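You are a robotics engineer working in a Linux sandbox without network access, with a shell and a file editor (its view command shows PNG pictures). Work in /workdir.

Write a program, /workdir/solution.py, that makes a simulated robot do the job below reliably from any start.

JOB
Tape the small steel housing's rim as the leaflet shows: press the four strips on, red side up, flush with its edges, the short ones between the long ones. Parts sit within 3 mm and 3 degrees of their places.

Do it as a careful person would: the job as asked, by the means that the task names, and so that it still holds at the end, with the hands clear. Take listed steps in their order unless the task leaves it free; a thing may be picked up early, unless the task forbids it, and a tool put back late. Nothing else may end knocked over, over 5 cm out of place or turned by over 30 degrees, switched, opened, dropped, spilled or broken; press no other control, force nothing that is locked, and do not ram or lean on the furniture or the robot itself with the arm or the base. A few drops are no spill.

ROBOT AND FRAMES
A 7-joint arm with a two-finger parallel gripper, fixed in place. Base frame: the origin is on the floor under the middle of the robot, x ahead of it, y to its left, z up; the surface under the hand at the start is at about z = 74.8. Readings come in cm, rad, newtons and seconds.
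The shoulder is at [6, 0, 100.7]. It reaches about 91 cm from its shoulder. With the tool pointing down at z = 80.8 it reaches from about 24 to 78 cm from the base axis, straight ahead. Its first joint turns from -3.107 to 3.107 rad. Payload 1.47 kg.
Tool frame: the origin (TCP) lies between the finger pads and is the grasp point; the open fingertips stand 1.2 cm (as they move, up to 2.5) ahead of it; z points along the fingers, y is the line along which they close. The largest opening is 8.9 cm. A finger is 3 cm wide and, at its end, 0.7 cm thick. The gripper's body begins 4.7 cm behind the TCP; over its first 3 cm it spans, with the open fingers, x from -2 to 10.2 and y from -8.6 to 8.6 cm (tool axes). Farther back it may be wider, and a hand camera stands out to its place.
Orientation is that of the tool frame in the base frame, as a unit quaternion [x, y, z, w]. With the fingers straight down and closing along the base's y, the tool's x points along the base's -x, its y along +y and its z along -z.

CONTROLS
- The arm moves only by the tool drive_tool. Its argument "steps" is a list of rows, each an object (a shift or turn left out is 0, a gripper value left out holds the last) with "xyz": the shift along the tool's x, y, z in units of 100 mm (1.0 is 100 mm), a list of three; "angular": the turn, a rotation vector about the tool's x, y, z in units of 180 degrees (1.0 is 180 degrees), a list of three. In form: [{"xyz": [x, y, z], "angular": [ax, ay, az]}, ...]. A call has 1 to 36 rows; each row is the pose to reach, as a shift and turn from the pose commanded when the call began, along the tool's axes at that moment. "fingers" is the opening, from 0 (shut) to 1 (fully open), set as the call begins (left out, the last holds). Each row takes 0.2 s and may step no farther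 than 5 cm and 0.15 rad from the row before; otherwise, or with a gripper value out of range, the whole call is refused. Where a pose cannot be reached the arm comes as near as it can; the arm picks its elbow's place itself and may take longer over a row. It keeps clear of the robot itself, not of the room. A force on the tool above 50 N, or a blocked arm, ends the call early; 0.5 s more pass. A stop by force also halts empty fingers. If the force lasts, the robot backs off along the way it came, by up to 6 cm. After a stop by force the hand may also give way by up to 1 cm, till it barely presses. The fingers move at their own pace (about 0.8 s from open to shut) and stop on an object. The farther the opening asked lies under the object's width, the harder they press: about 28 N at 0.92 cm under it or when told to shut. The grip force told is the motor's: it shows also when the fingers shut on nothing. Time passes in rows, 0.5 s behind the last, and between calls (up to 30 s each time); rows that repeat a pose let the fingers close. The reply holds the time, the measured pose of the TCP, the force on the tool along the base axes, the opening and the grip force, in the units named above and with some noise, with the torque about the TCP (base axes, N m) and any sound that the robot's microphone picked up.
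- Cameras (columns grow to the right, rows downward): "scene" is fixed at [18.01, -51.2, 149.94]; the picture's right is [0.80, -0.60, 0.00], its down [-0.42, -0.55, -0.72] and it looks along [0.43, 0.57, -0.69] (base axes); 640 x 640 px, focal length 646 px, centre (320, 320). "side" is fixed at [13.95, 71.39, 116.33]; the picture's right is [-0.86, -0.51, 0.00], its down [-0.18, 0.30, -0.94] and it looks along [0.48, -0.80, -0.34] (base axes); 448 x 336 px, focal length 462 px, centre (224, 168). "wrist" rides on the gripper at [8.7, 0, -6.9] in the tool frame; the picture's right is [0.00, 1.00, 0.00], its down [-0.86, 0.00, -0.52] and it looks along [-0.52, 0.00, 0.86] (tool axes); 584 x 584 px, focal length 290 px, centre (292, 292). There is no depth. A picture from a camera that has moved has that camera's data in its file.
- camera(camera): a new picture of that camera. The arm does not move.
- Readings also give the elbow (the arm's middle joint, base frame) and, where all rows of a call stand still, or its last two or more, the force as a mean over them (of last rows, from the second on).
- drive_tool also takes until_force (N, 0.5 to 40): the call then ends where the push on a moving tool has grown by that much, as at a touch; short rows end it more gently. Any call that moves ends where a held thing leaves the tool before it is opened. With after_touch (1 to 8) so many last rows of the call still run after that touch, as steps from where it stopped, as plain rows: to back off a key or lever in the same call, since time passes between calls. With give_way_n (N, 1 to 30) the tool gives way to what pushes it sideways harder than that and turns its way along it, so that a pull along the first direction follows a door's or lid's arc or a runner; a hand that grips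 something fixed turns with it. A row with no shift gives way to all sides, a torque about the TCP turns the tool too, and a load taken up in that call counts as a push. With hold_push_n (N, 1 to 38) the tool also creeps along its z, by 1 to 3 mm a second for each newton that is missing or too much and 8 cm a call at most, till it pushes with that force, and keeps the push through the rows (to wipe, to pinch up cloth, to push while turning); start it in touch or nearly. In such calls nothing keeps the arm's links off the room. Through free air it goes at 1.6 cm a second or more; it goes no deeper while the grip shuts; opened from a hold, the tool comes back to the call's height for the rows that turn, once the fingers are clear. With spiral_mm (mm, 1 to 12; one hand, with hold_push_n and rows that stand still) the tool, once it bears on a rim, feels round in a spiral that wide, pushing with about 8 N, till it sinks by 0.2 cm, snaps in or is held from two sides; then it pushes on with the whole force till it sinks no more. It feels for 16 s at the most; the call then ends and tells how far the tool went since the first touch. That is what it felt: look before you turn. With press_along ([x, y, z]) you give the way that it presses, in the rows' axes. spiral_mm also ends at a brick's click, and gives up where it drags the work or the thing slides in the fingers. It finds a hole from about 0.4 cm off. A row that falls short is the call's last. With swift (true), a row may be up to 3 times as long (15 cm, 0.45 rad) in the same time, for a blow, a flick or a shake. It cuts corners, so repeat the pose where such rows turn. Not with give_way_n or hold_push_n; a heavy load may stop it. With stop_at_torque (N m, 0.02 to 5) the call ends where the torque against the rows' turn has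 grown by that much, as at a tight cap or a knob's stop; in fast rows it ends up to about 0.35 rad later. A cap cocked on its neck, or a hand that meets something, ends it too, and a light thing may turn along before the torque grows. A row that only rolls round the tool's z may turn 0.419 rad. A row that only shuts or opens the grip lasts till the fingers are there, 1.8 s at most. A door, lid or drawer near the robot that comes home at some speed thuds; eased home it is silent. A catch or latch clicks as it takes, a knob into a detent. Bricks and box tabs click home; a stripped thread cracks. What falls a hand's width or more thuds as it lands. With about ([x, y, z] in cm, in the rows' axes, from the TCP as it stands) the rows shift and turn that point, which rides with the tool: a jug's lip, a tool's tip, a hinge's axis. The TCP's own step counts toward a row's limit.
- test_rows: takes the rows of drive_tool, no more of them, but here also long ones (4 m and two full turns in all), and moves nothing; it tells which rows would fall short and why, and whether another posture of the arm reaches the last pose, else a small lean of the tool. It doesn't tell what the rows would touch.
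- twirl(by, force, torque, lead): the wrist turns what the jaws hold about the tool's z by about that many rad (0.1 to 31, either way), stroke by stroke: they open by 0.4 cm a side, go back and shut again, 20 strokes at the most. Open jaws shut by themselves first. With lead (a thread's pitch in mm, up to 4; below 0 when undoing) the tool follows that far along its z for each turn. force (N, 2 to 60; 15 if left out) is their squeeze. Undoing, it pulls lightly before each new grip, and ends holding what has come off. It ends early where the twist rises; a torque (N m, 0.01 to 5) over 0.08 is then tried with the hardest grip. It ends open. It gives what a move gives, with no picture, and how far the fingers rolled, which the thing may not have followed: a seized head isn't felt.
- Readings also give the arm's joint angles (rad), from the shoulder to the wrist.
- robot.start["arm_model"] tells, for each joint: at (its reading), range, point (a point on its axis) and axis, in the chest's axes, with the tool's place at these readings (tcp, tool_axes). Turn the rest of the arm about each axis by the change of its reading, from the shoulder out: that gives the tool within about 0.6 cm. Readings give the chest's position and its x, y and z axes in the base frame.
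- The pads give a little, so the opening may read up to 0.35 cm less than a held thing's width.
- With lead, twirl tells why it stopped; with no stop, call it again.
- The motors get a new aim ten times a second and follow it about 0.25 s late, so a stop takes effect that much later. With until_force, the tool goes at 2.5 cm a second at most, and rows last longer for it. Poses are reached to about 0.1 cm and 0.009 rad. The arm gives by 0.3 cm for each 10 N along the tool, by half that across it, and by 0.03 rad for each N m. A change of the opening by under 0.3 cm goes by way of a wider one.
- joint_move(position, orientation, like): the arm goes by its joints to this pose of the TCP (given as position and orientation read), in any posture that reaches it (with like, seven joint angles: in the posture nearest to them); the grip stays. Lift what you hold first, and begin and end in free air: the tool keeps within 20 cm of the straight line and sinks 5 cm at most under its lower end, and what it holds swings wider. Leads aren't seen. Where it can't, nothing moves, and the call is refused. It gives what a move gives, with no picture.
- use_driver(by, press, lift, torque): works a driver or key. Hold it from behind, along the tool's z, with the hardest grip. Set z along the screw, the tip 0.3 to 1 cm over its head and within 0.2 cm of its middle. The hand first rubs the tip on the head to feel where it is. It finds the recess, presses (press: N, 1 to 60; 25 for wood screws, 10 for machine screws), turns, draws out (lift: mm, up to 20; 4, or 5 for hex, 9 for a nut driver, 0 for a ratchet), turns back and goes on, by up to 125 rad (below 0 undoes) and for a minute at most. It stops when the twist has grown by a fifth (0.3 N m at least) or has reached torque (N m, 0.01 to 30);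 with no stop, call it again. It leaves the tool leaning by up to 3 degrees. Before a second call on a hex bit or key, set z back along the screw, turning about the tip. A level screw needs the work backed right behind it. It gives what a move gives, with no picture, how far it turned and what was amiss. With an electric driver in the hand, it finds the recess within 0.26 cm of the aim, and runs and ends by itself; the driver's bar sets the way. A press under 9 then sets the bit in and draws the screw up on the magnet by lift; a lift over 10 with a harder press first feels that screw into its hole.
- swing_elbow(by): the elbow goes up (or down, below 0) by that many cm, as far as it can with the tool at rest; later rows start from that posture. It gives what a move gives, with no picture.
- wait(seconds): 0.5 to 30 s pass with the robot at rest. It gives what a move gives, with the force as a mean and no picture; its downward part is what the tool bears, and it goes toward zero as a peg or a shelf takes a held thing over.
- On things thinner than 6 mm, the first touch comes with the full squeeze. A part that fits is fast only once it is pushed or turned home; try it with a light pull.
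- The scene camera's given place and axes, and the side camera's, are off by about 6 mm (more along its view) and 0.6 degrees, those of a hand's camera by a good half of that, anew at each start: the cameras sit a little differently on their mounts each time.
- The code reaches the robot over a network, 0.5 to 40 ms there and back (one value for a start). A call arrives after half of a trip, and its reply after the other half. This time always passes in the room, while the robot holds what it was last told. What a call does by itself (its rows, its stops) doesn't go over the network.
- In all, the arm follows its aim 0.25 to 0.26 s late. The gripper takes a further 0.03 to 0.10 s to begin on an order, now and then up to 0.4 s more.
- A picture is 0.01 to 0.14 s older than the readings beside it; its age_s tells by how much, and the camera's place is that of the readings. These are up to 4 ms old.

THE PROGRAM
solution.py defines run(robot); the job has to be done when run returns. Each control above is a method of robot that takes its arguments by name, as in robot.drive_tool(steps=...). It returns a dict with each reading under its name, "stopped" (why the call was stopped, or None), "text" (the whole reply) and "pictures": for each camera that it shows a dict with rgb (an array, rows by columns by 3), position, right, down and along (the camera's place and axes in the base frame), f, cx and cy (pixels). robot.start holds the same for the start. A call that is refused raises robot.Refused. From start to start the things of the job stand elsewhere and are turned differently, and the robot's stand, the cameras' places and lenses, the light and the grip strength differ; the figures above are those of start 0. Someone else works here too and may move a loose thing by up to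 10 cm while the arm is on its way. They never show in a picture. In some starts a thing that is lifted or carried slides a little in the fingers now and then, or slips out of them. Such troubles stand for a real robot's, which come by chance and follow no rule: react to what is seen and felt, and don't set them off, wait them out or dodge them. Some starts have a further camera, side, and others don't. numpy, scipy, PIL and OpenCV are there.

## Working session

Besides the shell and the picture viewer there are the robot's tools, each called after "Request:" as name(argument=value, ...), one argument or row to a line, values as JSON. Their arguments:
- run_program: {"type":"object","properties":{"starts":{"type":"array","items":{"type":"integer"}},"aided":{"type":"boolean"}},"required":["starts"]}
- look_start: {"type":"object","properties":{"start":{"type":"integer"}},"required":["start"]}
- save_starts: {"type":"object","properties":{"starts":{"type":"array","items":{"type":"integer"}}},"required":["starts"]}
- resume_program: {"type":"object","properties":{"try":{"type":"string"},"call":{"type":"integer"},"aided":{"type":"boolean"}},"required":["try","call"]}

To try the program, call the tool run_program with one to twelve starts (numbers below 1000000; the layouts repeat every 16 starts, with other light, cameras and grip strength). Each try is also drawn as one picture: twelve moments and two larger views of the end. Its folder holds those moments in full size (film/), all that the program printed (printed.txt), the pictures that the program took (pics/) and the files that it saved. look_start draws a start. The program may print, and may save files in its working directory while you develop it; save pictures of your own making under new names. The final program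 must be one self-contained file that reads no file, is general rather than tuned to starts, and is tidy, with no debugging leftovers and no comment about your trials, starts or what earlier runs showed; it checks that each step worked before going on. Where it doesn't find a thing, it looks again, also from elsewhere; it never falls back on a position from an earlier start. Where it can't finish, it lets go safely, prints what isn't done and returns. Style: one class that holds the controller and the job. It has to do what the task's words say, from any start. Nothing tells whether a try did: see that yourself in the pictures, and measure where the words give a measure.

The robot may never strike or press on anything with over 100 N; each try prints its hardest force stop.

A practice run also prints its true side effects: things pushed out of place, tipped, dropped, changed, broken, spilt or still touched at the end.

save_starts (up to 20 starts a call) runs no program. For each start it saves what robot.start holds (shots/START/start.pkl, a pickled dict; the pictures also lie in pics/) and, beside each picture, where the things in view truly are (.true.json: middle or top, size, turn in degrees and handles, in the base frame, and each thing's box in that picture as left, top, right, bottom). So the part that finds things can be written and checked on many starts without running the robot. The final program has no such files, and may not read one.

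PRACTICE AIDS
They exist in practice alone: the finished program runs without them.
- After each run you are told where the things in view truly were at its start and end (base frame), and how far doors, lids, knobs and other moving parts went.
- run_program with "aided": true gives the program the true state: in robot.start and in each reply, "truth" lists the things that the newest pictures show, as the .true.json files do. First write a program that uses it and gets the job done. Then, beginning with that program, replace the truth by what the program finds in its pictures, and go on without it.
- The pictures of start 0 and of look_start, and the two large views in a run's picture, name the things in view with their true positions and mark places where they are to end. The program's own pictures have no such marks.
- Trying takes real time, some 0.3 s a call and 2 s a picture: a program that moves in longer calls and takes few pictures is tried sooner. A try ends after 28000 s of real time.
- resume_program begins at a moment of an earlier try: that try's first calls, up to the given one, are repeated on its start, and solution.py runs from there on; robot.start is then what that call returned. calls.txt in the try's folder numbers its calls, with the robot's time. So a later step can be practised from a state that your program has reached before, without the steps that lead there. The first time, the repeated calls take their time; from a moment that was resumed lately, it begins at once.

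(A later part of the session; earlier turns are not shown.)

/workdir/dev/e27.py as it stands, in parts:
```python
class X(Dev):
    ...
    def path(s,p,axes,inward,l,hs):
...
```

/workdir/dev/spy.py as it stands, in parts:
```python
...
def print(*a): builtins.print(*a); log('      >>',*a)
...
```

Create /workdir/dev/final.py:
```python
"""Tape the rim of the small steel housing: the two long foam strips, then the two short ones between them.

The hand camera finds the housing and the strips. Each strip is taken by its edges, laid on the rim, measured, and
pressed on from end to end once it lies flush. A strip that falls or lies askew is peeled up and laid again.
Lengths are in cm, angles in rad, forces in N. A heading is an angle about the vertical.
"""
from types import SimpleNamespace

import cv2
import numpy as np
from scipy.ndimage import map_coordinates
from scipy.optimize import least_squares
from scipy.spatial.transform import Rotation

UP = np.array([0., 0., 1.])

# The work. The housing's frame is centred on its rim, with x along it and y away from the robot.
TABLE = 74.8                                        # rough height of the work surface
HALF, RIM = np.array([12., 8.]), 2.                 # half the housing's length and width; the width of its rim
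DEPTH = 8.2                                         # from the rim down to the bench
LONG, SHORT, WIDE, THICK = 23.8, 11.4, 1.9, .2      # sizes of the strips
LINKS = {LONG: 7, SHORT: 5}                         # straight pieces that describe a bent strip
PLACES = (('near long strip', LONG, (0., -7.), 0.), ('far long strip', LONG, (0., 7.), 0.),
          ('left short strip', SHORT, (-11., 0.), np.pi / 2), ('right short strip', SHORT, (11., 0.), np.pi / 2))
FLUSH, FLAT = .27, .25                              # how far a strip may lie beside and above its place
ATTEMPTS = 16                                       # for each strip

# The robot. HAND and TIPS are points on the outside of the gripper, in the tool frame.
SHOULDER = np.array([6., 0., 100.7])
TIP, PAD, SPAN = 2.5, 1.5, 8.9                      # fingertips ahead of the TCP; half a finger's width; full opening
HAND = np.array([(x, y, z) for xs, ys, zs in (
    ((-1.6, 0, 1.6), (-3.4, 3.4), (0, -2)), ((-1.8, 1.8), (-5, -3, 3, 5), (-2.5, -4.7)),
    ((-2.5, 0, 2.5), (-6.5, -3, 0, 3, 6.5), (-5.2, -8)), ((-5.5, 0, 5.5), (-6, 0, 6), (-10, -16, -22, -28)),
    ((5, 8, 10.4), (-2.8, 0, 2.8), (-4.7, -9))) for x in xs for y in ys for z in zs], float)
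TIPS = np.array([(x, y, TIP) for x in (-PAD, 0, PAD) for y in (-2.3, -1, 1, 2.3)])

# Handling.
OPEN, SHUT, TIGHT = 3., 1.45, 1.2                   # openings to go round a strip, to grip it and to nip its end
DEEP = 1.4                                          # how far up the fingers a strip is gripped
STUB, SLACK = .8, 1.1                               # from a nip to the first bend; the shift that leaves an arch
LEAN, TILT = np.radians([15, 80])                   # of the hand, to nip an end and to turn a strip over
PRESS = 20.


def turn(vector):
    """The rotation matrix of a rotation vector."""
    return Rotation.from_rotvec(vector).as_matrix()


def upright(heading, pitch=0.):
    """Tool axes with the fingers down and x along the heading, then pitched about the line on which they close."""
    x = np.array([np.cos(heading), np.sin(heading), 0.])
    return np.column_stack([x, np.cross(x, UP), -UP]) @ turn([0., pitch, 0.])


def wrap(angle):
    return (angle + np.pi) % (2 * np.pi) - np.pi


class Taper:
    """The controller and the job. A RuntimeError is trouble worth another attempt; a LookupError is a dead end."""

    def __init__(self, robot):
        self.robot = robot
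        self.position = None
        self.note(robot.start)
        wrist = self.view(robot.start['pictures']['wrist'])
        self.lens, self.lens_axes = self.axes.T @ (wrist.eye - self.position), self.axes.T @ wrist.axes
        self.mount = np.zeros(6)                    # shift and turn of the hand camera from its stated place
        self.housing = None                         # x, y, z and heading of the rim
        self.floor = .8 - DEPTH                     # what the strip at hand lies over, from the rim
        self.carrying = False
        self.places = [SimpleNamespace(name=name, length=length, spot=spot, angle=angle, outline=None)
                       for name, length, spot, angle in PLACES]
        self.taped = []
        self.blocked, self.nipped = [], []          # points where grips were blocked and where ends were nipped
        self.hints = {LONG: [], SHORT: []}          # where to look first
        self.racked = {LONG: [], SHORT: []}         # the strips as they were first seen

    # ---- The job

    def run(self):
        left = list(self.places)
        try:
            self.fingers(OPEN)
            self.find_housing()
            for place in self.places:
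                try:
                    self.tape(place)
                    left.remove(place)
                except LookupError as trouble:
                    print(f'{place.name}: {trouble}')
                    self.let_go()
            self.rise(15)
        except (RuntimeError, LookupError) as trouble:
            print(f'stopped: {trouble}')
            self.retire()
        print('not done: ' + ', '.join(place.name for place in left) if left else 'all four strips are on')

    def tape(self, place):
        """Lay a strip on its place, and press it until it lies flat."""
        self.lay(place)
        try:
            for _ in range(3):
                try:
                    self.press(place)
                    if self.inspect(place)[1] < FLAT:
                        return
                    print(f'{place.name}: it does not lie flat; pressing again')
                except RuntimeError as trouble:
                    print(f'{place.name}: {trouble}; pressing again')
                    self.let_go()
            raise LookupError('it could not be pressed on')
        finally:
            self.taped.append(place)

    def lay(self, place):
        """Fetch a strip from wherever it lies, until one lies flush on the place."""
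        hints = self.hints[place.length]
        for _ in range(ATTEMPTS):
            try:
                hold = self.pick(self.find_strip(place.length))
                if hold is None:
                    continue
                self.carry(hold, place)
                hints[-1] = place.centre, place.heading, 12 + .8 * place.length
                if self.inspect(place)[0] < FLUSH:
                    hints.pop()
                    return
                print(f'{place.name}: it is not flush with the rim; laying it again')
            except RuntimeError as trouble:
                print(f'{place.name}: {trouble}; trying again')
                if self.carrying:
                    back = (self.before - self.position)[:2]
                    spot = self.position[:2] + back * min(1, 6 / (np.linalg.norm(back) + .01))
                    hints.append((np.r_[spot, self.housing[2] - 6], self.heading(self.axes), 34.))
                self.let_go()
        raise LookupError('too many attempts failed')

    def inspect(self, place):
        """How far the strip lies beside its place, and how far it stands up from the rim."""
        views = self.look(place.centre, self.facing(place.heading), 8 + .85 * place.length, (-.2, .2))
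        for view in views:
            self.mark_red(view)
        if not self.track_housing(views, place):
            print('the housing is not where it was; looking for it again')
            self.find_housing(self.housing[2])
            return np.inf, np.inf
        strip = self.fit_strip(views, self.straight(place.length, place.centre + THICK * UP, place.heading),
                               (.6, .4, .25, .15))
        if strip.match < .7:
            return np.inf, np.inf
        points, tangents, outward = self.strip_outline(strip)
        place.outline = np.array([points - self.housing[:3], tangents, outward]) @ turn(self.housing[3] * UP)
        nodes = (self.chain(strip)[0] - place.centre) @ turn(place.heading * UP)
        return np.hypot(abs(nodes[:, 1]).max(), (nodes[0, 0] + nodes[-1, 0]) / 2), nodes[:, 2].max() - THICK

    def press(self, place):
        """Press the strip on with the fingertips, piece by piece from its middle to either end."""
        axes = upright(self.facing(place.heading))
        count = LINKS[place.length]
        runs = (np.arange(count) - (count - 1) / 2) * place.length / count
        spots = [place.centre + run * axes[:, 0] + (TIP + THICK) * UP
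                 for run in np.r_[runs[count // 2:], runs[count // 2 - 1::-1]]]
        self.fingers(.5)
        self.approach(spots[0] + 1.5 * UP, axes)
        for spot in spots:
            self.travel(spot + 1.3 * UP, axes)
            self.move(spot + .1 * UP, axes, step=.4)
            for _ in range(4):
                self.command(self.robot.drive_tool, steps=[{}] * 4, hold_push_n=PRESS, give_way_n=2.)
                if self.reply['force'][2] > .8 * PRESS:
                    break
            else:
                raise RuntimeError('the fingers did not come to bear on the strip')
            self.travel(self.position + 1.6 * UP)
        self.fingers(OPEN)

    def let_go(self):
        """Set down whatever is still held, and open the fingers."""
        if self.carrying and self.holding():
            self.move(np.r_[self.position[:2], self.housing[2] - DEPTH], step=.4, until_force=4.)
        self.release()

    def retire(self):
        """Let go and lift the hand off the work."""
        try:
            self.let_go()
            self.move(self.position + max(0, TABLE + 25 - self.position[2]) * UP, step=1., until_force=10.)
        except RuntimeError as trouble:
            print(f'the hand could not be lifted clear: {trouble}')

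    # ---- Picking a strip up

    def pick(self, strip):
        """Take the strip and return how it is held, or only bring it into a better lie and return None."""
        arcs, spine = self.spine(strip)
        self.floor = -DEPTH + (.8 if self.local(spine)[:, 2].min() > .6 - DEPTH else .05)
        if strip.face[2] < .4:
            return self.topple(strip) if strip.face[2] > -.4 else self.turn_over(strip)
        for _ in range(4):
            grip = self.plan_grip(strip)
            if grip is None:
                return self.peel(strip)
            hover = grip.position + (grip.depth + 1.5) * grip.up
            self.approach(hover, grip.axes, grip.up)
            self.touch(grip.position - grip.spare * grip.up - self.position, step=.15)
            if self.grip_depth(spine, self.position, self.axes) > max(.55, grip.depth - .35):
                break
            self.blocked.append(grip.point)
            self.travel(hover, step=1.)
        else:
            return self.peel(strip)
        if not self.shut(SHUT):
            raise RuntimeError('the fingers did not catch the strip')
        self.carrying = True
        local = (spine - self.position) @ self.axes
        inside = np.flatnonzero((abs(local[:, 0]) < PAD) & (local[:, 2] < TIP) & (local[:, 2] > -1.5))
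        sign = np.sign(local[inside[-1], 0] - local[inside[0], 0])
        inside = inside[::int(sign)]
        if not self.among(strip, self.racked[strip.length], .3):
            self.draw(self.position + np.arange(0, .35 * strip.length, .1)[:, None] * UP)
        return SimpleNamespace(points=local[inside] * [1, 0, 1], arcs=sign * arcs[inside], length=strip.length,
                               droop=.55)

    def plan_grip(self, strip):
        """The best grip across the strip's edges where there is room under it, or None."""
        arcs, spine = self.spine(strip)
        roll = strip.shape[4] * (abs(strip.shape[4]) > .15)
        plane = turn(strip.shape[3] * UP) @ turn([roll, 0, 0])
        bearing = np.arctan2(strip.shape[1], strip.shape[0])
        best = np.inf, None
        for flip in (0., np.pi):
            for pitch in np.radians([0, -10, 10, -20, 20, -30, 30]):
                axes = plane @ upright(flip, pitch)
                if abs(self.heading(axes) - bearing) > 2.5:
                    continue
                for arc, point in zip(arcs[10:-10:5], spine[10:-10:5]):
                    position = point - TIP * axes[:, 2] - (DEEP - PAD * abs(np.sin(pitch))) * plane[:, 2]
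                    lift = max(0, -self.clearance(position, axes, TIPS))
                    position = position + lift * plane[:, 2]
                    depth = self.grip_depth(spine, position, axes)
                    cost = (4 * max(0, DEEP - .15 - depth) + 2.5 * abs(arc) / strip.length + abs(pitch)
                            + .03 * self.swing(axes) + self.tries(point, self.blocked, 1.2))
                    if (depth > .55 and cost < best[0] and self.reaches(position + 5 * UP, axes)
                            and self.clearance(position, axes) > .3):
                        best = cost, SimpleNamespace(position=position, axes=axes, up=plane[:, 2], depth=depth,
                                                     point=point, spare=min(.9, lift))
        return best[1]

    @staticmethod
    def grip_depth(spine, position, axes):
        """How far up the pads the strip reaches."""
        local = (spine - position) @ axes
        depths = np.sort(TIP - local[(abs(local[:, 0]) < PAD) & (local[:, 2] > -1.5), 2])
        return depths[-8] if len(depths) >= 12 else 0.

    @staticmethod
    def tries(point, others, distance):
        return sum(np.linalg.norm(point - other) < distance for other in others)

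    def peel(self, strip):
        """Peel a flat strip up by one end. A short one stays in the hand; a long one is left arched for a grip."""
        axes, forward, corner = self.take_end(strip)
        start, nip = (self.position, self.axes), self.corner(self.position, self.axes)
        steps = self.arch_steps(strip.length)
        run, height, _ = steps[0]
        shares = np.linspace(0, 1, int(height / .05))[:, None]
        self.draw(self.position + shares * (height * UP + run * np.sin(np.pi / 2 * shares) * forward))
        if strip.length == SHORT:
            along, runs = upright(self.heading(axes))[:, 0], np.array([-.3, .3])
            arc = (nip - corner - (SHORT / 2 - SHORT / LINKS[SHORT] + STUB) * forward) @ along
            points = self.corner(np.zeros(3), axes) + THICK * UP + runs[:, None] * along
            return SimpleNamespace(points=points @ axes, arcs=arc + runs, length=SHORT, droop=0.)
        self.follow([self.bent(start, nip + STUB * forward, forward, *(before + (after - before) * k / count))
                     for before, after, count in zip(steps, steps[1:], (6, 3, 6)) for k in range(1, count + 1)])
        self.touch(-.6 * UP)
        return self.release()

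    @staticmethod
    def arch_steps(length):
        """Run, height and tilt of the nipped end: peeled up to the middle, then set down short of where it lay."""
        free = (LINKS[length] + 1) // 2 * length / LINKS[length]
        height = .57 * free
        run = free - np.sqrt((free - .37) ** 2 - height ** 2)
        return np.array([(run, height, 0), (run + .1, .9 * height, .65), (.7 * SLACK + .3 * run, .45 * height, .6),
                         (SLACK, .25, 0)])

    @staticmethod
    def bent(pose, joint, forward, run, height, tilt):
        """The pose, tilted about the strip's first bend and shifted."""
        swing = turn(tilt * np.cross(forward, UP))
        return joint + run * forward + height * UP + swing @ (pose[0] - joint), swing @ pose[1]

    def take_end(self, strip):
        """Nip one end; return the hand's axes, the way to the other end and the point that was aimed at."""
        position, axes, forward = self.plan_nip(strip)
        corner = self.corner(position, axes)
        self.nipped.append(corner)
        if not self.nip(position, axes):
            raise RuntimeError('the fingers did not catch the strip')
        self.carrying = True
        return axes, forward, corner

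    def plan_nip(self, strip):
        """The end with the most room; an end that was nipped before counts as worse."""
        nodes, links, _ = self.chain(strip)
        flipped = strip.face[2] < 0
        steps = [(0, 0, 0)] if flipped else self.arch_steps(strip.length)[::1 if strip.length == LONG else 3]
        best = np.inf, None
        for joint, inward in ((nodes[1], links[0]), (nodes[-2], -links[-1])):
            forward = upright(strip.shape[3])[:, 0]
            forward = forward * np.sign(forward @ inward)
            for sign in (-1,) if flipped else (-1, 1):
                heading = np.arctan2(sign * forward[1], sign * forward[0])
                axes = turn(-(.05 if flipped else LEAN) * np.cross(forward, UP)) @ upright(heading)
                position = joint - STUB * inward - THICK * UP - self.corner(np.zeros(3), axes)
                poses = [self.bent((position, axes), joint, forward, *step) for step in steps]
                room = min(self.clearance(*pose) for pose in poses)
                cost = (2 * abs(inward[2]) + max(0, 1.5 - room) + .1 * self.swing(axes)
                        + 6 * (abs(heading - np.arctan2(joint[1], joint[0])) > 2.5)
                        + 6 * (self.clearance(position, axes, TIPS) < -.5) + 3 * self.tries(joint, self.nipped, 3.))
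                if cost < best[0] and room > .2 and all(self.reaches(*pose) for pose in poses):
                    best = cost, (position, axes, forward)
        if best[1] is None:
            raise LookupError('it lies where the fingers cannot get at it')
        return best[1]

    def nip(self, position, axes):
        """Shut the fingertips on a flat strip's edges. On the rim, the opening tells the strip from the steel."""
        self.approach(position + 1.2 * UP, axes)
        self.settle(position + 1.2 * UP, axes, slack=.11)
        level = self.local(self.corner(position, axes))[2]
        if abs(level) > .5:
            if not self.touch(-2.4 * UP, step=.15):
                self.move(position - .3 * UP, axes)
            return self.shut(TIGHT, give_way_n=1.)
        position = position - level * UP
        for _ in range(6):
            self.move(position, axes, step=.1, until_force=3.)
            caught = self.shut(TIGHT, give_way_n=1.)
            if caught and self.reply['width'] < (WIDE + RIM) / 2:
                return True
            position[2] = self.position[2] + (.08 if caught else -.08)
            self.fingers(OPEN)
        return False

    def draw(self, path):
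        """Lift along a path of short steps, slowly enough for the glue to let go."""
        for _ in range(len(path) // 30 + 10):
            ahead = path[abs(path[:, 2] - self.position[2]).argmin():][:37]
            if len(ahead) < 4:
                return
            self.follow([(self.position + point - ahead[0], self.axes) for point in ahead[1:]], until_force=10.)
            if not self.holding():
                raise RuntimeError('the strip slipped out of the fingers')
        raise RuntimeError('the strip does not come off')

    def topple(self, strip):
        """Roll a strip that stands on edge down under the fingertips: red side up, unless its bend is in the way."""
        axes = upright(self.facing(self.station(strip, strip.length)[1]))
        bulge = (strip.shape[:3] - self.chain(strip)[0][[0, -1]].mean(axis=0)) @ axes[:, 1]
        way = axes[:, 1] * np.sign(bulge if abs(bulge) > .8 else -strip.face @ axes[:, 1])
        top = strip.shape[:3] + (WIDE / 2 + TIP) * UP
        if min(self.clearance(top + run * way - UP, axes) for run in (0, WIDE)) < .3 or not self.reaches(top, axes):
            raise LookupError('it stands on edge where the fingers cannot get at it')
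        self.fingers(0.)
        self.approach(top + 1.2 * UP, axes)
        self.touch(-1.9 * UP)
        self.follow([(self.position + WIDE * (np.sin(angle) * way - (1 - np.cos(angle)) * UP), axes)
                     for angle in np.linspace(.1, 1.2, 16)], until_force=12.)
        return self.release()

    def turn_over(self, strip):
        """Hang a strip that lies red side down from one end, and unroll it the other way in front of the housing."""
        forward = self.take_end(strip)[1]
        free = strip.length * (1 - 1 / LINKS[strip.length]) + STUB
        self.draw(self.position + np.arange(0, .85 * free, .07)[:, None] * (UP + .35 * forward))
        heading = self.facing(self.housing[3])
        axes, way = upright(heading, TILT), -upright(heading)[:, 0]
        middle = self.world([0., -HALF[1] - 12, -DEPTH])
        foot = middle - strip.length / 2 * way - self.corner(np.zeros(3), axes)
        self.rise(free + 1)
        self.travel(np.r_[foot[:2], self.position[2]], upright(heading), step=2.)
        self.travel(foot + (free + 2) * UP, axes, step=1.5)
        self.hints[strip.length][-1] = middle, heading, 12 + .8 * strip.length
        self.follow([(foot + (free - 4.5) * share * way + (free - (free - 5.5) * share ** 2) * UP, axes)
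                     for share in np.linspace(0, 1, 24)], until_force=8.)
        return self.release()

    # ---- Laying a strip

    def carry(self, hold, place):
        """Bring the strip over its place and lower it on a curve, so that its hanging ends land where they belong."""
        position, axes, tail = self.plan_lay(hold, place)
        longer = hold.length / 2 + abs(hold.arcs.mean())
        hang = longer * np.interp(longer, (5.7, 10., 17.6), (.15, .6, .95))
        slack = min(2.6 * abs(hold.arcs.mean()), hang ** 2 / longer * .75)
        top = 1.
        if np.linalg.norm((position - self.position)[:2]) < 2.5 and self.swing(axes) < .15:
            top = np.clip((self.position[2] - position[2] - .7) / hang, .3, 1)
        else:
            self.rise(hang + 1.5)
            level = self.position[2]
            start = position + slack * tail + (hang + 1.5) * UP
            for point, turned in self.route(start, place):
                pose = axes if turned else self.axes
                self.travel(self.within_reach(np.r_[self.world([*point, 0])[:2], level], pose), pose, step=2.)
            self.travel(self.within_reach(start, axes), axes, step=2.)
        self.follow([(self.within_reach(position + slack * share ** 2 * tail + (.7 + share * hang) * UP, axes), axes)
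                     for share in np.linspace(top, 0, 6 + int(1.2 * hang))])
        self.travel(position + .25 * UP, axes)
        self.settle(position + .25 * UP, axes)
        self.release()

    def plan_lay(self, hold, place):
        """The pose at which the held strip covers its place, and the way in which its longer part points."""
        side = -np.sign(hold.arcs.mean()) or 1.
        end = -1 if side > 0 else 0
        chord = side * (hold.points[-1] - hold.points[0])
        best = np.inf, None
        for heading in wrap(place.heading + np.array([0, np.pi])):
            for pitch in np.radians(np.arange(-40, 41, 5)):
                axes = upright(heading, pitch)
                forward = upright(heading)[:, 0]
                slope = np.arctan2(-(axes @ chord)[2], side * (axes @ chord) @ forward)
                lift = -self.corner(np.zeros(3), axes)[2]
                outlet = axes @ hold.points[end]
                bow = (lift + outlet[2] - THICK) * np.tan(max(slope, 0) / 2)
                position = place.centre + (hold.arcs[end] - outlet @ forward + side * bow) * forward + lift * UP
                cost = (abs(pitch) + 3 * max(0, slope - hold.droop, -slope - .05 * (hold.droop > 0))
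                        + .2 * self.swing(axes) + 9 * (abs(heading - np.arctan2(position[1], position[0])) > 2.5))
                if cost < best[0] and self.reaches(position + 6 * UP, axes) and self.clearance(position, axes) > .5:
                    best = cost, (position, axes, side * forward)
        if best[1] is None:
            raise LookupError('its place is out of reach')
        return best[1]

    def route(self, goal, place):
        """Waypoints that keep the strip off the housing's opening, each with whether the hand has turned by then."""
        here, there = self.local(self.position)[:2], self.local(goal)[:2]
        lane = -HALF[1] - 8
        detour = [((here[0], lane), False), ((there[0], lane), True)]
        if (abs(here) < HALF + 2).all():
            return []
        if place.length == LONG:
            line = here + np.linspace(0, .9, 30)[:, None] * (there - here)
            return detour if there[1] < 0 and (abs(line) < HALF - RIM + [0, .5]).all(axis=1).any() else []
        if here[1] > -HALF[1] and here[0] * np.sign(there[0]) > HALF[0]:
            return [((here[0], there[1]), False), (there, False)]
        if here[1] > HALF[1] and abs(here[0]) < HALF[0] + 2:
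            return [((there[0], here[1]), True)]
        return detour

    # ---- Finding the housing

    def find_housing(self, height=None):
        """Spot the housing, feel its height, and fit it and the camera's mounting to pictures from all round."""
        for view in self.housing_views():
            self.mount = np.zeros(6)
            spotted = self.spot_housing(view)
            if spotted is None:
                continue
            self.housing = spotted
            self.housing[3] -= np.pi * (self.local(SHOULDER)[1] > 0)
            across = self.facing(self.housing[3] + np.pi / 2, 0.)
            self.home(self.within_reach(np.r_[self.housing[:2], TABLE + 32], upright(across)), across)
            views = self.look(self.housing[:3], across, 26., [0.])
            closer = self.spot_housing(views[0])
            if closer is None:
                continue
            closer[3] -= np.pi * round((closer[3] - self.housing[3]) / np.pi)
            self.housing, match = self.fit_housing(views, closer, (1., .6, .3))
            if match < .6:
                continue
            centre, aside = self.housing[:3], 5 * upright(across)[:, 1]
            views += self.look(centre, across - np.pi / 2, 31., (-.3, .25))
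            views += self.look(centre + aside, across - np.pi / 2, 17., [-.1])
            views += self.look(centre, across, 26., (-.35, .35))
            level = self.feel_rim(across) if height is None else height
            views += self.look(centre - aside, across + np.pi / 2, 17., [-.1])
            views += self.look(centre, across + np.pi / 2, 31., (-.3, .25))
            self.housing, match = self.fit_housing(views, self.housing, (.9, .5, .25, .12, .1), level)
            if match > (.75 if height is None else .5) and level is not None:
                return self.mark_out()
        raise RuntimeError('the housing was not found')

    def housing_views(self):
        """The pictures of the start, then new ones from several places over the bench."""
        if self.housing is None:
            yield from (self.view(self.robot.start['pictures'][name]) for name in ('scene', 'wrist'))
        for position in ((52., 0.), (48., -22.), (48., 22.), (36., 0.)):
            self.home(np.r_[position, TABLE + 35], 0.)
            yield self.view(self.robot.camera(camera='scene')['pictures']['scene'])
            yield self.snap()

    def spot_housing(self, view):
        """Search one picture for a level frame of the rim's size; return its rough pose, or None."""
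        cell, size, pad, level = .33, 300, 55, TABLE + 8
        image = cv2.GaussianBlur(cv2.cvtColor(view.rgb, cv2.COLOR_RGB2LAB).astype(np.float32), (0, 0), 1.2)
        scales = np.exp(np.arange(-.3, .3, .025))
        scales = scales[abs((view.eye[2] - level) * (1 - 1 / scales)) < 6]
        best = 0, None
        for heading in np.radians(np.arange(0, 180, 4)):
            grid, plan = self.plan_view(view, image, np.array([55., 0., level]), heading, cell, size)
            lines = []
            for half, flat in zip(HALF, (plan, plan.transpose(1, 0, 2))):
                edge = np.linalg.norm(cv2.blur(np.nan_to_num(flat[2:] - flat[:-2]), (7, 1)), axis=2)
                edge = cv2.blur(edge / (edge + 8), (int(1.8 * (half - RIM) / cell) | 1, 1))
                lines.append(np.pad(edge, ((pad + 1, pad + 1), (0, 0))))
            for scale in scales:
                sides = []
                for axis in (0, 1):
                    for sign in (-1, 1):
                        outer, inner, between = (
                            lines[axis][pad + sign * round((HALF[1 - axis] - inset) * scale / cell):][:size]
                            for inset in (0, RIM, RIM / 2))
                        side = np.sqrt(abs(outer * inner)) - between
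                        sides.append(side.T if axis else side)
                score = np.mean(sides, axis=0) + np.min(sides, axis=0)
                if score.max() > best[0]:
                    row, column = np.unravel_index(score.argmax(), score.shape)
                    best = score.max(), np.r_[view.eye + (grid @ [column, row, 1] - view.eye) / scale, heading]
        return best[1] if best[0] > .7 else None

    def feel_rim(self, heading):
        """The height at which the fingertips meet the rim, or None."""
        self.fingers(.5)
        self.travel(self.world([0, RIM / 2 - HALF[1], TIP + 5]), upright(heading))
        self.travel(self.position - 3 * UP)
        touched = self.touch(-4 * UP, step=.15)
        height = self.position[2] - TIP
        self.travel(self.position + 4 * UP)
        self.fingers(OPEN)
        return height if touched else None

    def fit_housing(self, views, housing, reaches, height=None):
        """Refine the housing's pose and the camera's mounting; return the pose and how well the edges agree."""
        rim = self.rim_outline()
        for reach in reaches:
            edges = [self.trace(view, view.colour, self.placed(rim, housing), reach) for view in views]

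            def misfit(values):
                points = self.placed(rim, values[:4])[0]
                return np.r_[self.errors(views, edges, points, reach, values[10], values[4:10]),
                             values[4:] / [.3, .3, .6, .005, .005, .005, .3],
                             0 if height is None else 500 * (values[2] - height)]

            values = least_squares(misfit, np.r_[housing, self.mount, 0], x_scale='jac', max_nfev=20).x
            housing, self.mount = values[:4], values[4:10]
        return housing, self.agreement([self.trace(view, view.colour, self.placed(rim, housing), .1) for view in views])

    def track_housing(self, views, place):
        """Follow the housing's play in its fixture by the bare rim and the strips on it; False if it is lost."""
        rim = self.rim_outline()
        for other in self.taped + [place]:
            apart = abs((self.world(rim[0]) - other.centre) @ turn(other.heading * UP))[:, :2]
            rim = rim[:, (apart > [other.length / 2 + .6, 1.8]).any(axis=1)]
        marks = [(other.outline, [view.redness for view in views]) for other in self.taped]
        marks += [(rim, [view.colour for view in views])] * (rim.shape[1] > 0)
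        for reach in (.5, .25, .12):
            edges = [[self.trace(view, image, self.placed(outline, self.housing), reach)
                      for view, image in zip(views, images)] for outline, images in marks]

            def misfit(change):
                errors = [self.errors(views, traced, self.placed(outline, self.housing + change)[0], reach, 0)
                          for traced, (outline, _) in zip(edges, marks)]
                return np.concatenate(errors + [change / [.2, .2, 1e-4, .02]])

            self.housing = self.housing + least_squares(misfit, np.zeros(4), x_scale='jac', max_nfev=12).x
        self.mark_out()
        return self.agreement(sum(edges, [])) > .45

    def mark_out(self):
        for place in self.places:
            place.centre, place.heading = self.world([*place.spot, 0]), self.housing[3] + place.angle

    @staticmethod
    def rim_outline():
        """Points on the rim's outer and inner edges, with their tangents and outward directions."""
        rows = []
        for half, side in ((HALF, 1), (HALF - RIM, -1)):
            for axis in (0, 1):
                tangent, outward = np.eye(3)[axis], np.eye(3)[1 - axis]
                rows += [(run * tangent + sign * half[1 - axis] * outward, tangent, side * sign * outward)
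                         for sign in (-1, 1) for run in np.linspace(.6 - half[axis], half[axis] - .6, 24)]
        return np.array(rows).transpose(1, 0, 2)

    @staticmethod
    def placed(outline, housing):
        points, tangents, outward = outline @ turn(housing[3] * UP).T
        return points + housing[:3], tangents, outward

    def local(self, points):
        return (points - self.housing[:3]) @ turn(self.housing[3] * UP)

    def world(self, points):
        return self.housing[:3] + np.asarray(points, float) @ turn(self.housing[3] * UP).T

    def ground(self, points):
        """The height of what stands under the points: bench, fixture, housing, or the leaflet behind it."""
        local = self.local(points)
        beyond = (abs(local[..., :2]) - HALF).max(axis=-1)
        height = np.select([beyond < -RIM - .3, beyond < .3, beyond < 2.8], [1.4 - DEPTH, .2, 1.2 - DEPTH], self.floor)
        leaflet = np.where(abs(local[..., 0]) < 34, 1.4 * (local[..., 1] - HALF[1] - 4.5), 0) - DEPTH
        return self.housing[2] + np.maximum(height, leaflet)

    def hidden(self, view, points):
        """Which of the points the housing hides from the camera."""
        eye, points = self.local(self.camera(view)[0]), self.local(points)
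        way = (eye - points) * (np.maximum(-points[:, 2], 0) / (eye[2] - points[:, 2]))[:, None]
        over = [(abs(points + share * way)[:, :2] < HALF + .1).all(axis=1) for share in np.linspace(0, 1, 8)]
        through = (abs(points + way)[:, :2] < HALF - RIM - .1).all(axis=1)
        return (points[:, 2] < -.4) & np.any(over, axis=0) & ~(over[0] & through)

    # ---- Finding strips. A strip's shape is its middle, heading and roll, followed by the slope of each link.

    def find_strip(self, length):
        """Look from one station after another, and closer at anything doubtful, for a loose strip of this length."""
        doubted, fallback = [], None
        for spot, heading, height in self.stations(length):
            for _ in range(3):
                views = self.look(spot, self.facing(heading), height)
                strips = [strip for strip in self.find_red(views, spot)
                          if (strip.length == length if strip.sure else not self.among(strip, doubted, 1.))]
                strips = strips or self.find_fallen(views, spot, length)
                if not strips:
                    break
                strips.sort(key=lambda strip: (self.among(strip, self.racked[length], 1.5), not strip.sure,
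                                               np.hypot(*strip.shape[:2])))
                strip = strips[0]
                if strip.sure:
                    return self.remember(strip, strips)
                doubted.append(strip)
                if strip.length == length and strip.share > .6 and any(strip.ends):
                    fallback = strip
                spot, heading, height = self.station(strip, length)
            if fallback is not None:
                return self.remember(fallback, [fallback])
        raise LookupError('it is nowhere to be seen')

    def stations(self, length):
        """Spot, heading and height to look from: where such strips were seen or lost, then all round the housing."""
        while self.hints[length]:
            yield self.hints[length].pop()
        side = -1 if length == LONG else 1
        spots = [self.world([side * x, y, -4])
                 for x, y in ((27, 2), (-27, 2), (0, -18), (0, 0), (25, -20), (-25, -20))]
        for heading, height in ((self.housing[3], 33.), (self.housing[3] + np.pi / 2, 27.)):
            yield from ((spot, heading, height) for spot in spots)

    def station(self, strip, length):
        nodes = self.chain(strip)[0]
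        chord = nodes[-1] - nodes[0]
        return nodes.mean(axis=0), np.arctan2(chord[1], chord[0]), 12 + .8 * length

    def remember(self, strip, strips):
        """Note where to look for this strip, and for the others that were seen with it."""
        strips = [other for other in strips if other.length == strip.length]
        if not self.racked[strip.length]:
            self.racked[strip.length] = strips
            self.hints[strip.length] += [self.station(other, strip.length) for other in strips
                                         if not self.among(other, [strip], 1.5)]
        self.hints[strip.length].append(self.station(strip, strip.length))
        return strip

    @staticmethod
    def among(strip, others, distance):
        return any(np.linalg.norm(other.shape[:3] - strip.shape[:3]) < distance for other in others)

    def find_red(self, views, spot):
        """The strips round the spot that show their red side."""
        for view in views:
            self.mark_red(view)
        points, weights = self.red_points(views, spot)
        strips = []
        for _ in range(6):
            if len(points) < 30:
                break
            run = self.densest_run(points, weights)
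            if run.sum() > 20:
                guesses = self.guesses(views, points[run], weights[run])
                strips += self.best_of([self.fit_strip(views, guess) for guess in guesses])
            points, weights = points[~run], weights[~run]
        return strips

    def mark_red(self, view):
        """Add each pixel's redness and its depth inside a red patch; -1 marks glare, fingers and finished strips."""
        red, green, blue = view.colour.transpose(2, 0, 1)
        mask = red - np.maximum(green, blue) > .3 * (red + 20)
        glare = ~mask & (red > green - 12) & (red > (np.percentile(red[mask], 60) if mask.any() else 255))
        blind = cv2.morphologyEx(glare.astype(np.uint8), cv2.MORPH_OPEN, np.ones((5, 5)))
        blind[int(self.finger_row(view)):] = 1
        for place in self.taped:
            box = np.array([(-1, -1, 1), (1, -1, 1), (1, 1, 1), (-1, 1, 1)]) * [place.length / 2 + .3, 1.25, THICK]
            corners = self.project(view, place.centre + box @ turn(place.heading * UP).T)
            cv2.fillConvexPoly(blind, np.round(corners).astype(np.int32), 1)
        mask = cv2.morphologyEx((mask | (blind > 0)).astype(np.uint8), cv2.MORPH_CLOSE, np.ones((5, 5)))
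        view.redness = red - green
        view.core = np.where(blind, -1, cv2.distanceTransform(mask, cv2.DIST_L2, 3))

    def core_at(self, view, points):
        return map_coordinates(view.core, self.project(view, points)[:, ::-1].T, order=0, cval=-1.)

    def red_depth(self, views, points):
        """How far inside a red patch each point lies in each view; NaN where that view cannot tell."""
        depths = []
        for view in views:
            eye, axes = self.camera(view)
            depth = self.core_at(view, points) * abs((points - eye) @ axes[:, 2]) / view.focal
            depths.append(np.where((depth < 0) | self.hidden(view, points), np.nan, depth))
        return np.array(depths)

    def red_points(self, views, spot):
        """Points in the room that are red from every side, weighted by how central they are."""
        levels = self.housing[2] + np.arange(-DEPTH - 1.5, 4.5, .3)
        grid = np.arange(-24, 24.1, .4)
        points = np.stack(np.meshgrid(grid + spot[0], grid + spot[1], levels), axis=-1).reshape(-1, 3)
        points = points[(self.local(points)[:, 1] < HALF[1] + 6) | (np.hypot(*points.T[:2]) < 74)]
        points = points[sum(self.core_at(view, points) > 1 for view in views) >= 2]
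        depths = self.red_depth(views, points)
        depth = np.nan_to_num(depths, nan=9).min(axis=0)
        keep = (depth > .35) & (np.isfinite(depths).sum(axis=0) >= 2)
        return points[keep], np.minimum(depth[keep], 1) ** 3

    @staticmethod
    def densest_run(points, weights):
        """Which points make up the densest unbroken band, seen from above."""
        best = 0, None
        for heading in np.radians(np.arange(0, 180, 3)):
            plan = points @ turn(heading * UP)
            cells = ((plan - plan.min(axis=0))[:, :2] / [1, .4]).astype(int)
            density = np.zeros(cells.max(axis=0) + 1)
            np.add.at(density, tuple(cells.T), weights)
            density = cv2.blur(np.sqrt(density), (3, 13), borderType=cv2.BORDER_CONSTANT)
            if density.max() > best[0]:
                best = density.max(), cells - np.unravel_index(density.argmax(), density.shape)
        cells = best[1]
        band = abs(cells[:, 1]) <= 3
        filled = np.unique(cells[band, 0])
        runs = np.split(filled, np.flatnonzero(np.diff(filled) > 4) + 1)
        return band & np.isin(cells[:, 0], min(runs, key=lambda run: abs(run).min()))

    def guesses(self, views, points, weights):
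        """Rough strips of either length along a band of red points."""
        flat = np.r_[np.linalg.eigh(np.cov(points[:, :2].T, aweights=weights))[1][:, -1], 0]
        axis = np.linalg.eigh(np.cov(points.T, aweights=weights ** 2))[1][:, -1]
        bins = np.floor(points @ axis * np.sign(axis @ flat) / 1.5)
        slices = [bins == k for k in np.unique(bins)]
        slices = [part for part in slices if weights[part].sum() > .25 * weights.sum() / len(slices)]
        if len(slices) < 3:
            return []
        spine = np.array([np.average(points[part], axis=0, weights=weights[part] ** 2) for part in slices])
        spine[1:-1] = (spine[:-2] + 2 * spine[1:-1] + spine[2:]) / 4
        outs = spine[[0, -1]] - spine[[2, -3]]
        outs *= 20 / np.linalg.norm(outs, axis=1, keepdims=True)
        spine = np.vstack([spine[0] + outs[0], spine, spine[-1] + outs[1]])
        arc = np.r_[0, np.cumsum(np.linalg.norm(np.diff(spine, axis=0), axis=1))]
        spine = np.column_stack([np.interp(np.arange(0, arc[-1], .1), arc, spine[:, k]) for k in range(3)])
        votes = np.nansum(np.sign(self.red_depth(views, spine) - .02), axis=0) / len(views)
        votes -= .02 * (spine[:, 2] < self.housing[2] - DEPTH - 1)
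        windows = [(np.convolve(votes, np.ones(round(length * 10)), 'valid'), length) for length in (LONG, SHORT)]
        strips = []
        for sums, length in windows:
            if sums.max() > .6 * max(sums.max() for sums, _ in windows):
                nodes = spine[(sums.argmax() + np.linspace(0, length * 10 - 1, LINKS[length] + 1)).astype(int)]
                links = np.diff(nodes, axis=0)
                strips.append(SimpleNamespace(length=length, shape=np.r_[
                    nodes[len(links) // 2:][:2].mean(axis=0), np.arctan2(flat[1], flat[0]), 0,
                    np.arctan2(links[:, 2], links @ flat)]))
        return strips

    def find_fallen(self, views, spot, length):
        """The strips round the spot that stand on edge or lie red side down on the bench."""
        strips = []
        for bar in self.bars(views, spot, length):
            fits = [self.fit_strip(views, guess, contrast=5.)
                    for guess in (self.straight(length, bar.shape[:3], bar.shape[3]), bar)]
            strips += self.best_of([fit for fit in fits if fit.face[2] < .4
                                    and self.local(self.chain(fit)[0])[:, 2].max() < 2.5 - DEPTH])
        return strips

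    def bars(self, views, spot, length):
        """Straight or bowed lines of this length that stand out from the bench, as rough strips on edge."""
        cell, centre = .25, np.r_[spot[:2], self.housing[2] - DEPTH + .6]
        across, along = cell * np.mgrid[-20:21, -60:61]
        weights = np.select([abs(along) < length / 2, abs(along) < length / 2 + 3], [1., -1.]) * cell / length / 3
        links = (np.arange(LINKS[length]) + .5) / LINKS[length] - .5
        peaks, bars = [], []
        for heading in np.radians(np.arange(0, 180, 3)):
            ridge = 0
            for view in views:
                redness = view.redness[:int(self.finger_row(view))]
                grid, plan = self.plan_view(view, redness, centre, heading, cell, 220)
                crest = cv2.dilate(plan, np.ones((3, 1))) - np.maximum(np.roll(plan, 6, 0), np.roll(plan, -6, 0))
                ridge += np.clip(np.nan_to_num(crest) / 15, 0, 1) / len(views)
            for bend in np.linspace(-.9, .9, 7):
                score = cv2.filter2D(ridge, -1, weights * (abs(across - bend * along ** 2 / length / 2) < 1.5 * cell))
                for _ in range(3):
                    row, column = np.unravel_index(score.argmax(), score.shape)
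                    shape = np.r_[grid @ [column, row, 1], heading, np.pi / 2, -bend * links]
                    peaks.append((score[row, column], SimpleNamespace(length=length, shape=shape)))
                    score[max(0, row - 8):row + 9] = 0
        for score, bar in sorted(peaks, key=lambda peak: -peak[0]):
            if score > .4 and not self.among(bar, bars, length / 3):
                bars.append(bar)
        return bars[:4]

    def fit_strip(self, views, strip, reaches=(.9, .6, .3, .15), contrast=10.):
        """Fit a strip's shape to its edges. match is the share of the visible edge that agrees, share of all of it."""
        def traced(reach):
            outline = self.strip_outline(strip)
            edges = [self.trace(view, view.redness, outline, reach) for view in views]
            for view, edge in zip(views, edges):
                edge.seen &= ~self.hidden(view, outline[0]) & (self.core_at(view, outline[0] - .5 * outline[2]) >= 0)
                edge.found &= edge.seen & (edge.strength > contrast)
                edge.seen &= edge.found | (self.core_at(view, outline[0] + .3 * outline[2]) >= 0)
            return edges

        for reach in reaches:
            edges, before = traced(reach), strip.shape

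            def misfit(values):
                points = self.strip_outline(SimpleNamespace(length=strip.length, shape=values[:-1]))[0]
                return np.r_[self.errors(views, edges, points, reach, values[-1]), values[-1] / .3,
                             2.5 * np.sin(2 * values[4]), 2 * np.diff(values[5:-1]), .5 * (values[:-1] - before)]

            shape = least_squares(misfit, np.r_[before, 0], x_scale='jac', max_nfev=12).x[:-1]
            strip = SimpleNamespace(length=strip.length, shape=shape)
        edges = traced(.1)
        good = np.array([edge.found & (abs(edge.shift) < 1.5) for edge in edges])
        seen = np.array([edge.seen for edge in edges])
        ends = [(good[:, end::2].sum(), seen[:, end::2].sum()) for end in (-6, -5)]
        strip.match = min([good.sum() / max(seen.sum(), 1)] + [(hit + 2) / (count + 2) + .3 for hit, count in ends])
        strip.share = np.mean(good.sum(axis=0) >= min(2, len(views)))
        strip.ends = [hit > 1 for hit, _ in ends]
        strip.sure = all(strip.ends) and min(strip.share, strip.match) > .85
        strip.face = self.red_face(views, strip)
        return strip

    @staticmethod
    def best_of(fits):
        fits = [fit for fit in fits if fit.match > .75 and fit.share > .45]
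        return sorted(fits, key=lambda fit: -fit.match - .3 * fit.share)[:1]

    def red_face(self, views, strip):
        """The way in which the strip's red side faces."""
        nodes, links, side = self.chain(strip)
        normal = np.cross(links.mean(axis=0), side)
        normal /= np.linalg.norm(normal)
        facing = np.array([normal @ (view.eye - strip.shape[:3]) for view in views])
        sign = np.sign(facing[abs(facing).argmax()])
        redness = [np.median(map_coordinates(view.redness, self.project(view, nodes[1:-1])[:, ::-1].T, order=1))
                   for view, seen in zip(views, sign * facing) if seen > .6 * abs(facing).max()]
        return sign * normal * (1 if max(redness) > 35 else -1)

    @staticmethod
    def straight(length, middle, heading):
        return SimpleNamespace(length=length, shape=np.r_[middle, heading, np.zeros(LINKS[length] + 1)])

    @staticmethod
    def chain(strip):
        """The ends of a strip's links, their directions, and the direction across the strip."""
        heading, roll, slopes = strip.shape[3], strip.shape[4], strip.shape[5:]
        axes = turn(heading * UP) @ turn([roll, 0, 0])
        links = np.cos(slopes)[:, None] * axes[:, 0] + np.sin(slopes)[:, None] * axes[:, 2]
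        nodes = np.vstack([np.zeros(3), np.cumsum(links, axis=0)]) * strip.length / len(links)
        return nodes - nodes[len(links) // 2:][:2].mean(axis=0) + strip.shape[:3], links, axes[:, 1]

    def spine(self, strip):
        """Distances along a strip from its middle, a millimetre apart, and the points there."""
        nodes = self.chain(strip)[0]
        arcs = np.arange(-strip.length / 2, strip.length / 2 + .01, .1)
        knots = np.linspace(-strip.length / 2, strip.length / 2, len(nodes))
        return arcs, np.column_stack([np.interp(arcs, knots, nodes[:, k]) for k in range(3)])

    def strip_outline(self, strip):
        """Points on a strip's long edges and, last, three on either end, with tangents and outward directions."""
        nodes, links, side = self.chain(strip)
        spine = np.concatenate([nodes[:-1] + share * np.diff(nodes, axis=0) for share in (.15, .38, .62, .85)])
        tips = np.concatenate([nodes[[0, -1]] + share * WIDE * side for share in (-.25, 0, .25)])
        points = np.vstack([spine + side * WIDE / 2, spine - side * WIDE / 2, tips])
        tangents = np.vstack([np.tile(links, (8, 1)), np.tile(side, (6, 1))])
        outward = np.vstack([np.repeat([side, -side], len(spine), axis=0), np.tile([-links[0], links[-1]], (3, 1))])
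        return np.array([points, tangents, outward])

    # ---- Pictures

    def look(self, target, heading, height, asides=(-.3, 0., .3)):
        """Pictures of the target from this high above it, each from a share of that height to one side."""
        height = max(height, self.housing[2] + 17 - target[2])
        outward = np.sign(upright(heading)[:, 1] @ (target - SHOULDER))
        for shift in (0, .1, .2, .3, .4):
            poses = [self.viewpoint(target, heading, height, (aside - shift * outward) * height,
                                    (-.28, .28, -.15, .15, 0) if 0 < k < len(asides) - 1 else (0, .15, -.15, .3, -.3))
                     for k, aside in enumerate(asides)]
            if all(self.reaches(*pose) for pose in poses):
                break
        self.rise()
        if np.linalg.norm(poses[-1][0] - self.position) < np.linalg.norm(poses[0][0] - self.position):
            poses.reverse()
        views = []
        for position, axes in poses:
            if self.move(self.within_reach(position, axes), axes) and np.linalg.norm(self.reply['force']) > 8:
                raise RuntimeError('the hand met something on its way')
            views.append(self.snap())
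        return views

    def viewpoint(self, target, heading, height, aside, pitches):
        """The first pose, by order of the pitches, that is free and within reach and has the target in view."""
        level = upright(heading)
        eye = height * (UP + .21 * level[:, 0]) + aside * level[:, 1]
        poses = []
        for pitch in pitches:
            for roll in (0, -.2, .2, -.4, .4):
                axes = level @ turn([0, pitch, 0]) @ turn([roll, 0, 0])
                if abs(np.arctan2(aside, height) - roll) < .55:
                    poses.append((target + turn(pitch * level[:, 1]) @ eye - axes @ self.lens, axes))
        return next((pose for pose in poses if self.reaches(*pose) and self.clearance(*pose) > 3), poses[0])

    def snap(self):
        """A picture of the hand camera, placed by the tool's measured pose."""
        view = self.view(self.robot.camera(camera='wrist')['pictures']['wrist'])
        view.eye, view.axes = self.position + self.axes @ self.lens, self.axes @ self.lens_axes
        return view

    def view(self, picture):
        return SimpleNamespace(
            rgb=picture['rgb'], colour=cv2.GaussianBlur(picture['rgb'].astype(np.float32), (0, 0), .7),
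            eye=np.array(picture['position'], float), focal=picture['f'],
            axes=np.column_stack([picture['right'], picture['down'], picture['along']]),
            centre=np.array([picture['cx'], picture['cy']]) - .5, tool=(self.position, self.axes))

    def camera(self, view, mount=None):
        """The camera's place and axes, corrected for how it sits on its mount."""
        mount = self.mount if mount is None else mount
        return view.eye + view.axes @ mount[:3], view.axes @ turn(mount[3:])

    def project(self, view, points, mount=None):
        eye, axes = self.camera(view, mount)
        local = (points - eye) @ axes
        return view.centre + view.focal * local[..., :2] / np.maximum(local[..., 2:], .1)

    def finger_row(self, view):
        """The picture's row from which on the fingers may be in the way."""
        position, axes = view.tool
        return self.project(view, position + axes @ [PAD + .5, 0., TIP])[1]

    def plan_view(self, view, image, centre, heading, cell, size):
        """The level plane round the centre as seen from above, and the matrix from its cells to the room."""
        eye, axes = self.camera(view)
        lens = np.array([[view.focal, 0, view.centre[0]], [0, view.focal, view.centre[1]], [0, 0, 1]]) @ axes.T
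        steps = cell * turn(heading * UP)[:, :2]
        grid = np.c_[steps, centre - steps @ [size / 2, size / 2]]
        return grid, cv2.warpPerspective(image, lens @ (grid - np.outer(eye, [0, 0, 1])), (size, size),
                                         flags=cv2.INTER_LINEAR | cv2.WARP_INVERSE_MAP, borderValue=(np.nan,) * 3)

    def trace(self, view, image, outline, reach):
        """For each point of an outline, the edge in the image that lies within reach of it, to a part of a pixel."""
        points, tangents, outward = outline
        at = self.project(view, points)
        along = self.project(view, points + .05 * tangents) - at
        along /= np.linalg.norm(along, axis=1, keepdims=True) + 1e-9
        normal = along[:, ::-1] * [1, -1]
        spread = np.sum((self.project(view, points + .05 * outward) - at) * normal, axis=1) / .05
        normal *= np.sign(spread)[:, None]
        limit = np.maximum(reach * abs(spread), 2.)
        offsets = np.arange(-np.ceil(min(limit.max(), 30)) - 1.5, np.ceil(min(limit.max(), 30)) + 2, .5)
        grid = (at[:, None, None] + offsets[:, None, None] * normal[:, None, None]
                + np.arange(-2, 3)[:, None] * along[:, None, None])
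        profile = cv2.remap(image, grid.reshape(len(at), -1, 2).astype(np.float32), None, cv2.INTER_CUBIC,
                            borderMode=cv2.BORDER_REPLICATE)
        profile = profile.reshape(len(at), len(offsets), 5, -1).mean(axis=2)
        fall = profile[:, :-2] - profile[:, 2:]
        fall = fall[..., 0] if image.ndim == 2 else np.linalg.norm(fall, axis=2)
        offsets = offsets[2:-2]
        before, here, after = fall[:, :-2], fall[:, 1:-1], fall[:, 2:]
        peaks = (here >= before) & (here > after) & (here > 4) & (abs(offsets) <= limit[:, None])
        merit = peaks * np.sqrt(abs(here)) * (1 - .6 * (offsets / limit[:, None]) ** 2)
        pick = np.arange(len(at)), merit.argmax(axis=1)
        bend = np.minimum((before - 2 * here + after)[pick], -1e-6)
        shift = offsets[pick[1]] + .25 * (before - after)[pick] / bend
        seen = (at > 4).all(axis=1) & (at[:, 0] < image.shape[1] - 4) & (at[:, 1] < self.finger_row(view))
        return SimpleNamespace(pixel=at + shift[:, None] * normal, normal=normal, shift=shift, seen=seen,
                               found=seen & peaks[pick], strength=here[pick])

    def errors(self, views, edges, points, reach, bloom, mount=None):
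        """Pixels from the points to their traced edges, less the bloom of a bright face, with outliers damped."""
        errors = np.concatenate([np.sum((self.project(view, points, mount) - edge.pixel) * edge.normal, 1)[edge.found]
                                 for view, edge in zip(views, edges)]) + bloom
        scale = .3 + 3 * reach
        return np.sign(errors) * scale * np.sqrt(np.log1p((errors / scale) ** 2))

    @staticmethod
    def agreement(edges):
        """The share of an outline's visible points that lie on an edge."""
        agree = sum(np.sum(edge.found & (abs(edge.shift) < 1.2)) for edge in edges)
        return agree / max(1, sum(edge.seen.sum() for edge in edges))

    # ---- The arm

    def command(self, tool, **arguments):
        try:
            self.note(tool(**arguments))
        except self.robot.Refused as refusal:
            raise RuntimeError(f'a move was refused ({refusal})') from refusal
        return self.reply['stopped']

    def note(self, reply):
        self.reply, self.before = reply, self.position
        self.position = np.array(reply['position'], float)
        self.axes = Rotation.from_quat(reply['orientation']).as_matrix()

    def follow(self, poses, **options):
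        """Drive through poses given in the base frame; return why the call was stopped, if it was."""
        rows = [{'xyz': (self.axes.T @ (position - self.position) / 10).tolist(),
                 'angular': (Rotation.from_matrix(self.axes.T @ axes).as_rotvec() / np.pi).tolist()}
                for position, axes in poses]
        return self.command(self.robot.drive_tool, steps=rows, **options)

    def move(self, position, axes=None, step=3., **options):
        """Drive straight to a pose, turning the way that keeps the wrist within its range."""
        axes = self.axes if axes is None else axes
        while True:
            swing = self.heading(axes) - self.heading(self.axes)
            tilt = Rotation.from_matrix((turn(swing * UP) @ self.axes).T @ axes).as_rotvec()
            way = position - self.position
            count = 1 + int(max(np.linalg.norm(way) / step, (abs(swing) + np.linalg.norm(tilt)) / .12))
            poses = [(self.position + share * way, turn(share * swing * UP) @ self.axes @ turn(share * tilt))
                     for share in np.arange(1, min(count, 35) + 1) / count]
            stopped = self.follow(poses + poses[-1:], **options)
            if stopped or count <= 35 or np.linalg.norm(self.position - poses[-1][0]) > 1:
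                return stopped

    def travel(self, position, axes=None, step=3.):
        """Move through free air, and check that the hand arrived with whatever it carries."""
        axes = self.axes if axes is None else axes
        for _ in range(3):
            stopped = self.move(position, axes, step)
            if self.carrying and not self.holding():
                raise RuntimeError('the strip slipped out of the fingers')
            if np.linalg.norm(self.reply['force']) > 12:
                raise RuntimeError('the hand met something on its way')
            if np.linalg.norm(self.position - position) < 1:
                return
            if stopped and 'left the tool' not in stopped:
                break
        raise RuntimeError('the hand did not get to where it was sent')

    def settle(self, position, axes, slack=.06):
        """Correct the pose until it is within the slack."""
        for _ in range(8):
            error = abs(self.axes.T @ (position - self.position)) / [1.3, 1, 2]
            twist = abs(Rotation.from_matrix(self.axes.T @ axes).as_rotvec()) / [2, 3, 1]
            if error.max() < slack and twist.max() < slack / 18:
                return
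            self.travel(position, axes)

    def approach(self, hover, axes, up=UP):
        """Go to a pose from above, clear of the housing."""
        self.rise()
        above = hover + max(0, self.housing[2] + 3 - self.corner(hover, axes)[2]) * up
        self.travel(self.within_reach(above, axes), axes)
        self.travel(hover, axes, step=2.)
        self.settle(hover, axes, slack=.15)

    def rise(self, height=4.):
        """Lift the fingertips to at least this height over the rim."""
        gap = self.housing[2] + height - self.corner(self.position, self.axes)[2]
        if gap > .5:
            self.travel(self.position + min(gap, 6) * UP, step=1.5)
        if gap > 6.5:
            self.travel(self.within_reach(self.position + (gap - 6) * UP, self.axes), step=1.5)

    def touch(self, way, step=.1):
        """Feel along a shift; True once a second, short push confirms a touch."""
        start = self.position
        for _ in range(3):
            if not self.move(start + way, step=step, until_force=3.):
                return False
            if self.move(self.position + way * .3 / np.linalg.norm(way), step=.1, until_force=3.):
                return True
        return True

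    def home(self, position, heading):
        """Go to an upright pose high over the bench, with the elbow up and the wrist mid-range."""
        bearing = np.arctan2(position[1], position[0])
        try:
            self.command(self.robot.joint_move, position=position.tolist(),
                         orientation=Rotation.from_matrix(upright(heading)).as_quat().tolist(),
                         like=[bearing, .2, 0., 1.8, 0., 1.2, bearing - heading])
        except RuntimeError:
            self.travel(position, upright(heading))

    def fingers(self, width):
        self.command(self.robot.drive_tool, steps=[{}] * 3, fingers=width / SPAN)

    def shut(self, width, **options):
        self.command(self.robot.drive_tool, steps=[{}] * 4, fingers=width / SPAN, **options)
        return self.holding()

    def holding(self):
        return self.reply['gripper_force'] > 2 and self.reply['width'] > WIDE - .35

    def release(self):
        self.carrying = False
        self.fingers(OPEN + .4)
        self.move(self.position + 3 * UP, step=1.)
        self.fingers(OPEN)

    def facing(self, heading, near=None):
        """The heading or its opposite, whichever is the shorter turn and within the wrist's range."""
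        near = self.heading(self.axes) if near is None else near
        bearing = np.arctan2(self.housing[1], self.housing[0])
        return min(wrap(heading + np.array([0, np.pi])),
                   key=lambda option: abs(option - near) + 9 * (abs(option - bearing) > 2.2))

    def swing(self, axes):
        """How far the wrist has to turn to get to these axes."""
        return abs(self.heading(axes) - self.heading(self.axes))

    @staticmethod
    def heading(axes):
        return np.arctan2(axes[0, 1], -axes[1, 1])

    @staticmethod
    def corner(position, axes):
        """The middle between the fingertips' lowest corners."""
        return position + axes @ [-PAD * np.sign(axes[2, 0]), 0., TIP]

    def clearance(self, position, axes, part=HAND):
        points = position + part @ axes.T
        return np.min(points[:, 2] - self.ground(points))

    @staticmethod
    def reaches(position, axes):
        """Whether the arm's links are long enough for the pose, and it is not too near the base."""
        wrist = position - 24.7 * axes[:, 2] - SHOULDER
        along = wrist @ axes[:, 2]
        across = np.linalg.norm(wrist - along * axes[:, 2])
        return np.hypot(across - 7.6, along) < 63.7 and np.hypot(*position[:2]) > 27

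    def within_reach(self, position, axes):
        """The position, drawn in toward the robot as far as it takes to reach it."""
        inward = (SHOULDER - position) * [1, 1, 0]
        for share in np.arange(0, .4, .01):
            if self.reaches(position + share * inward, axes):
                return position + share * inward
        return position


def run(robot):
    Taper(robot).run()
```

```text
New file created successfully at /workdir/dev/final.py
```

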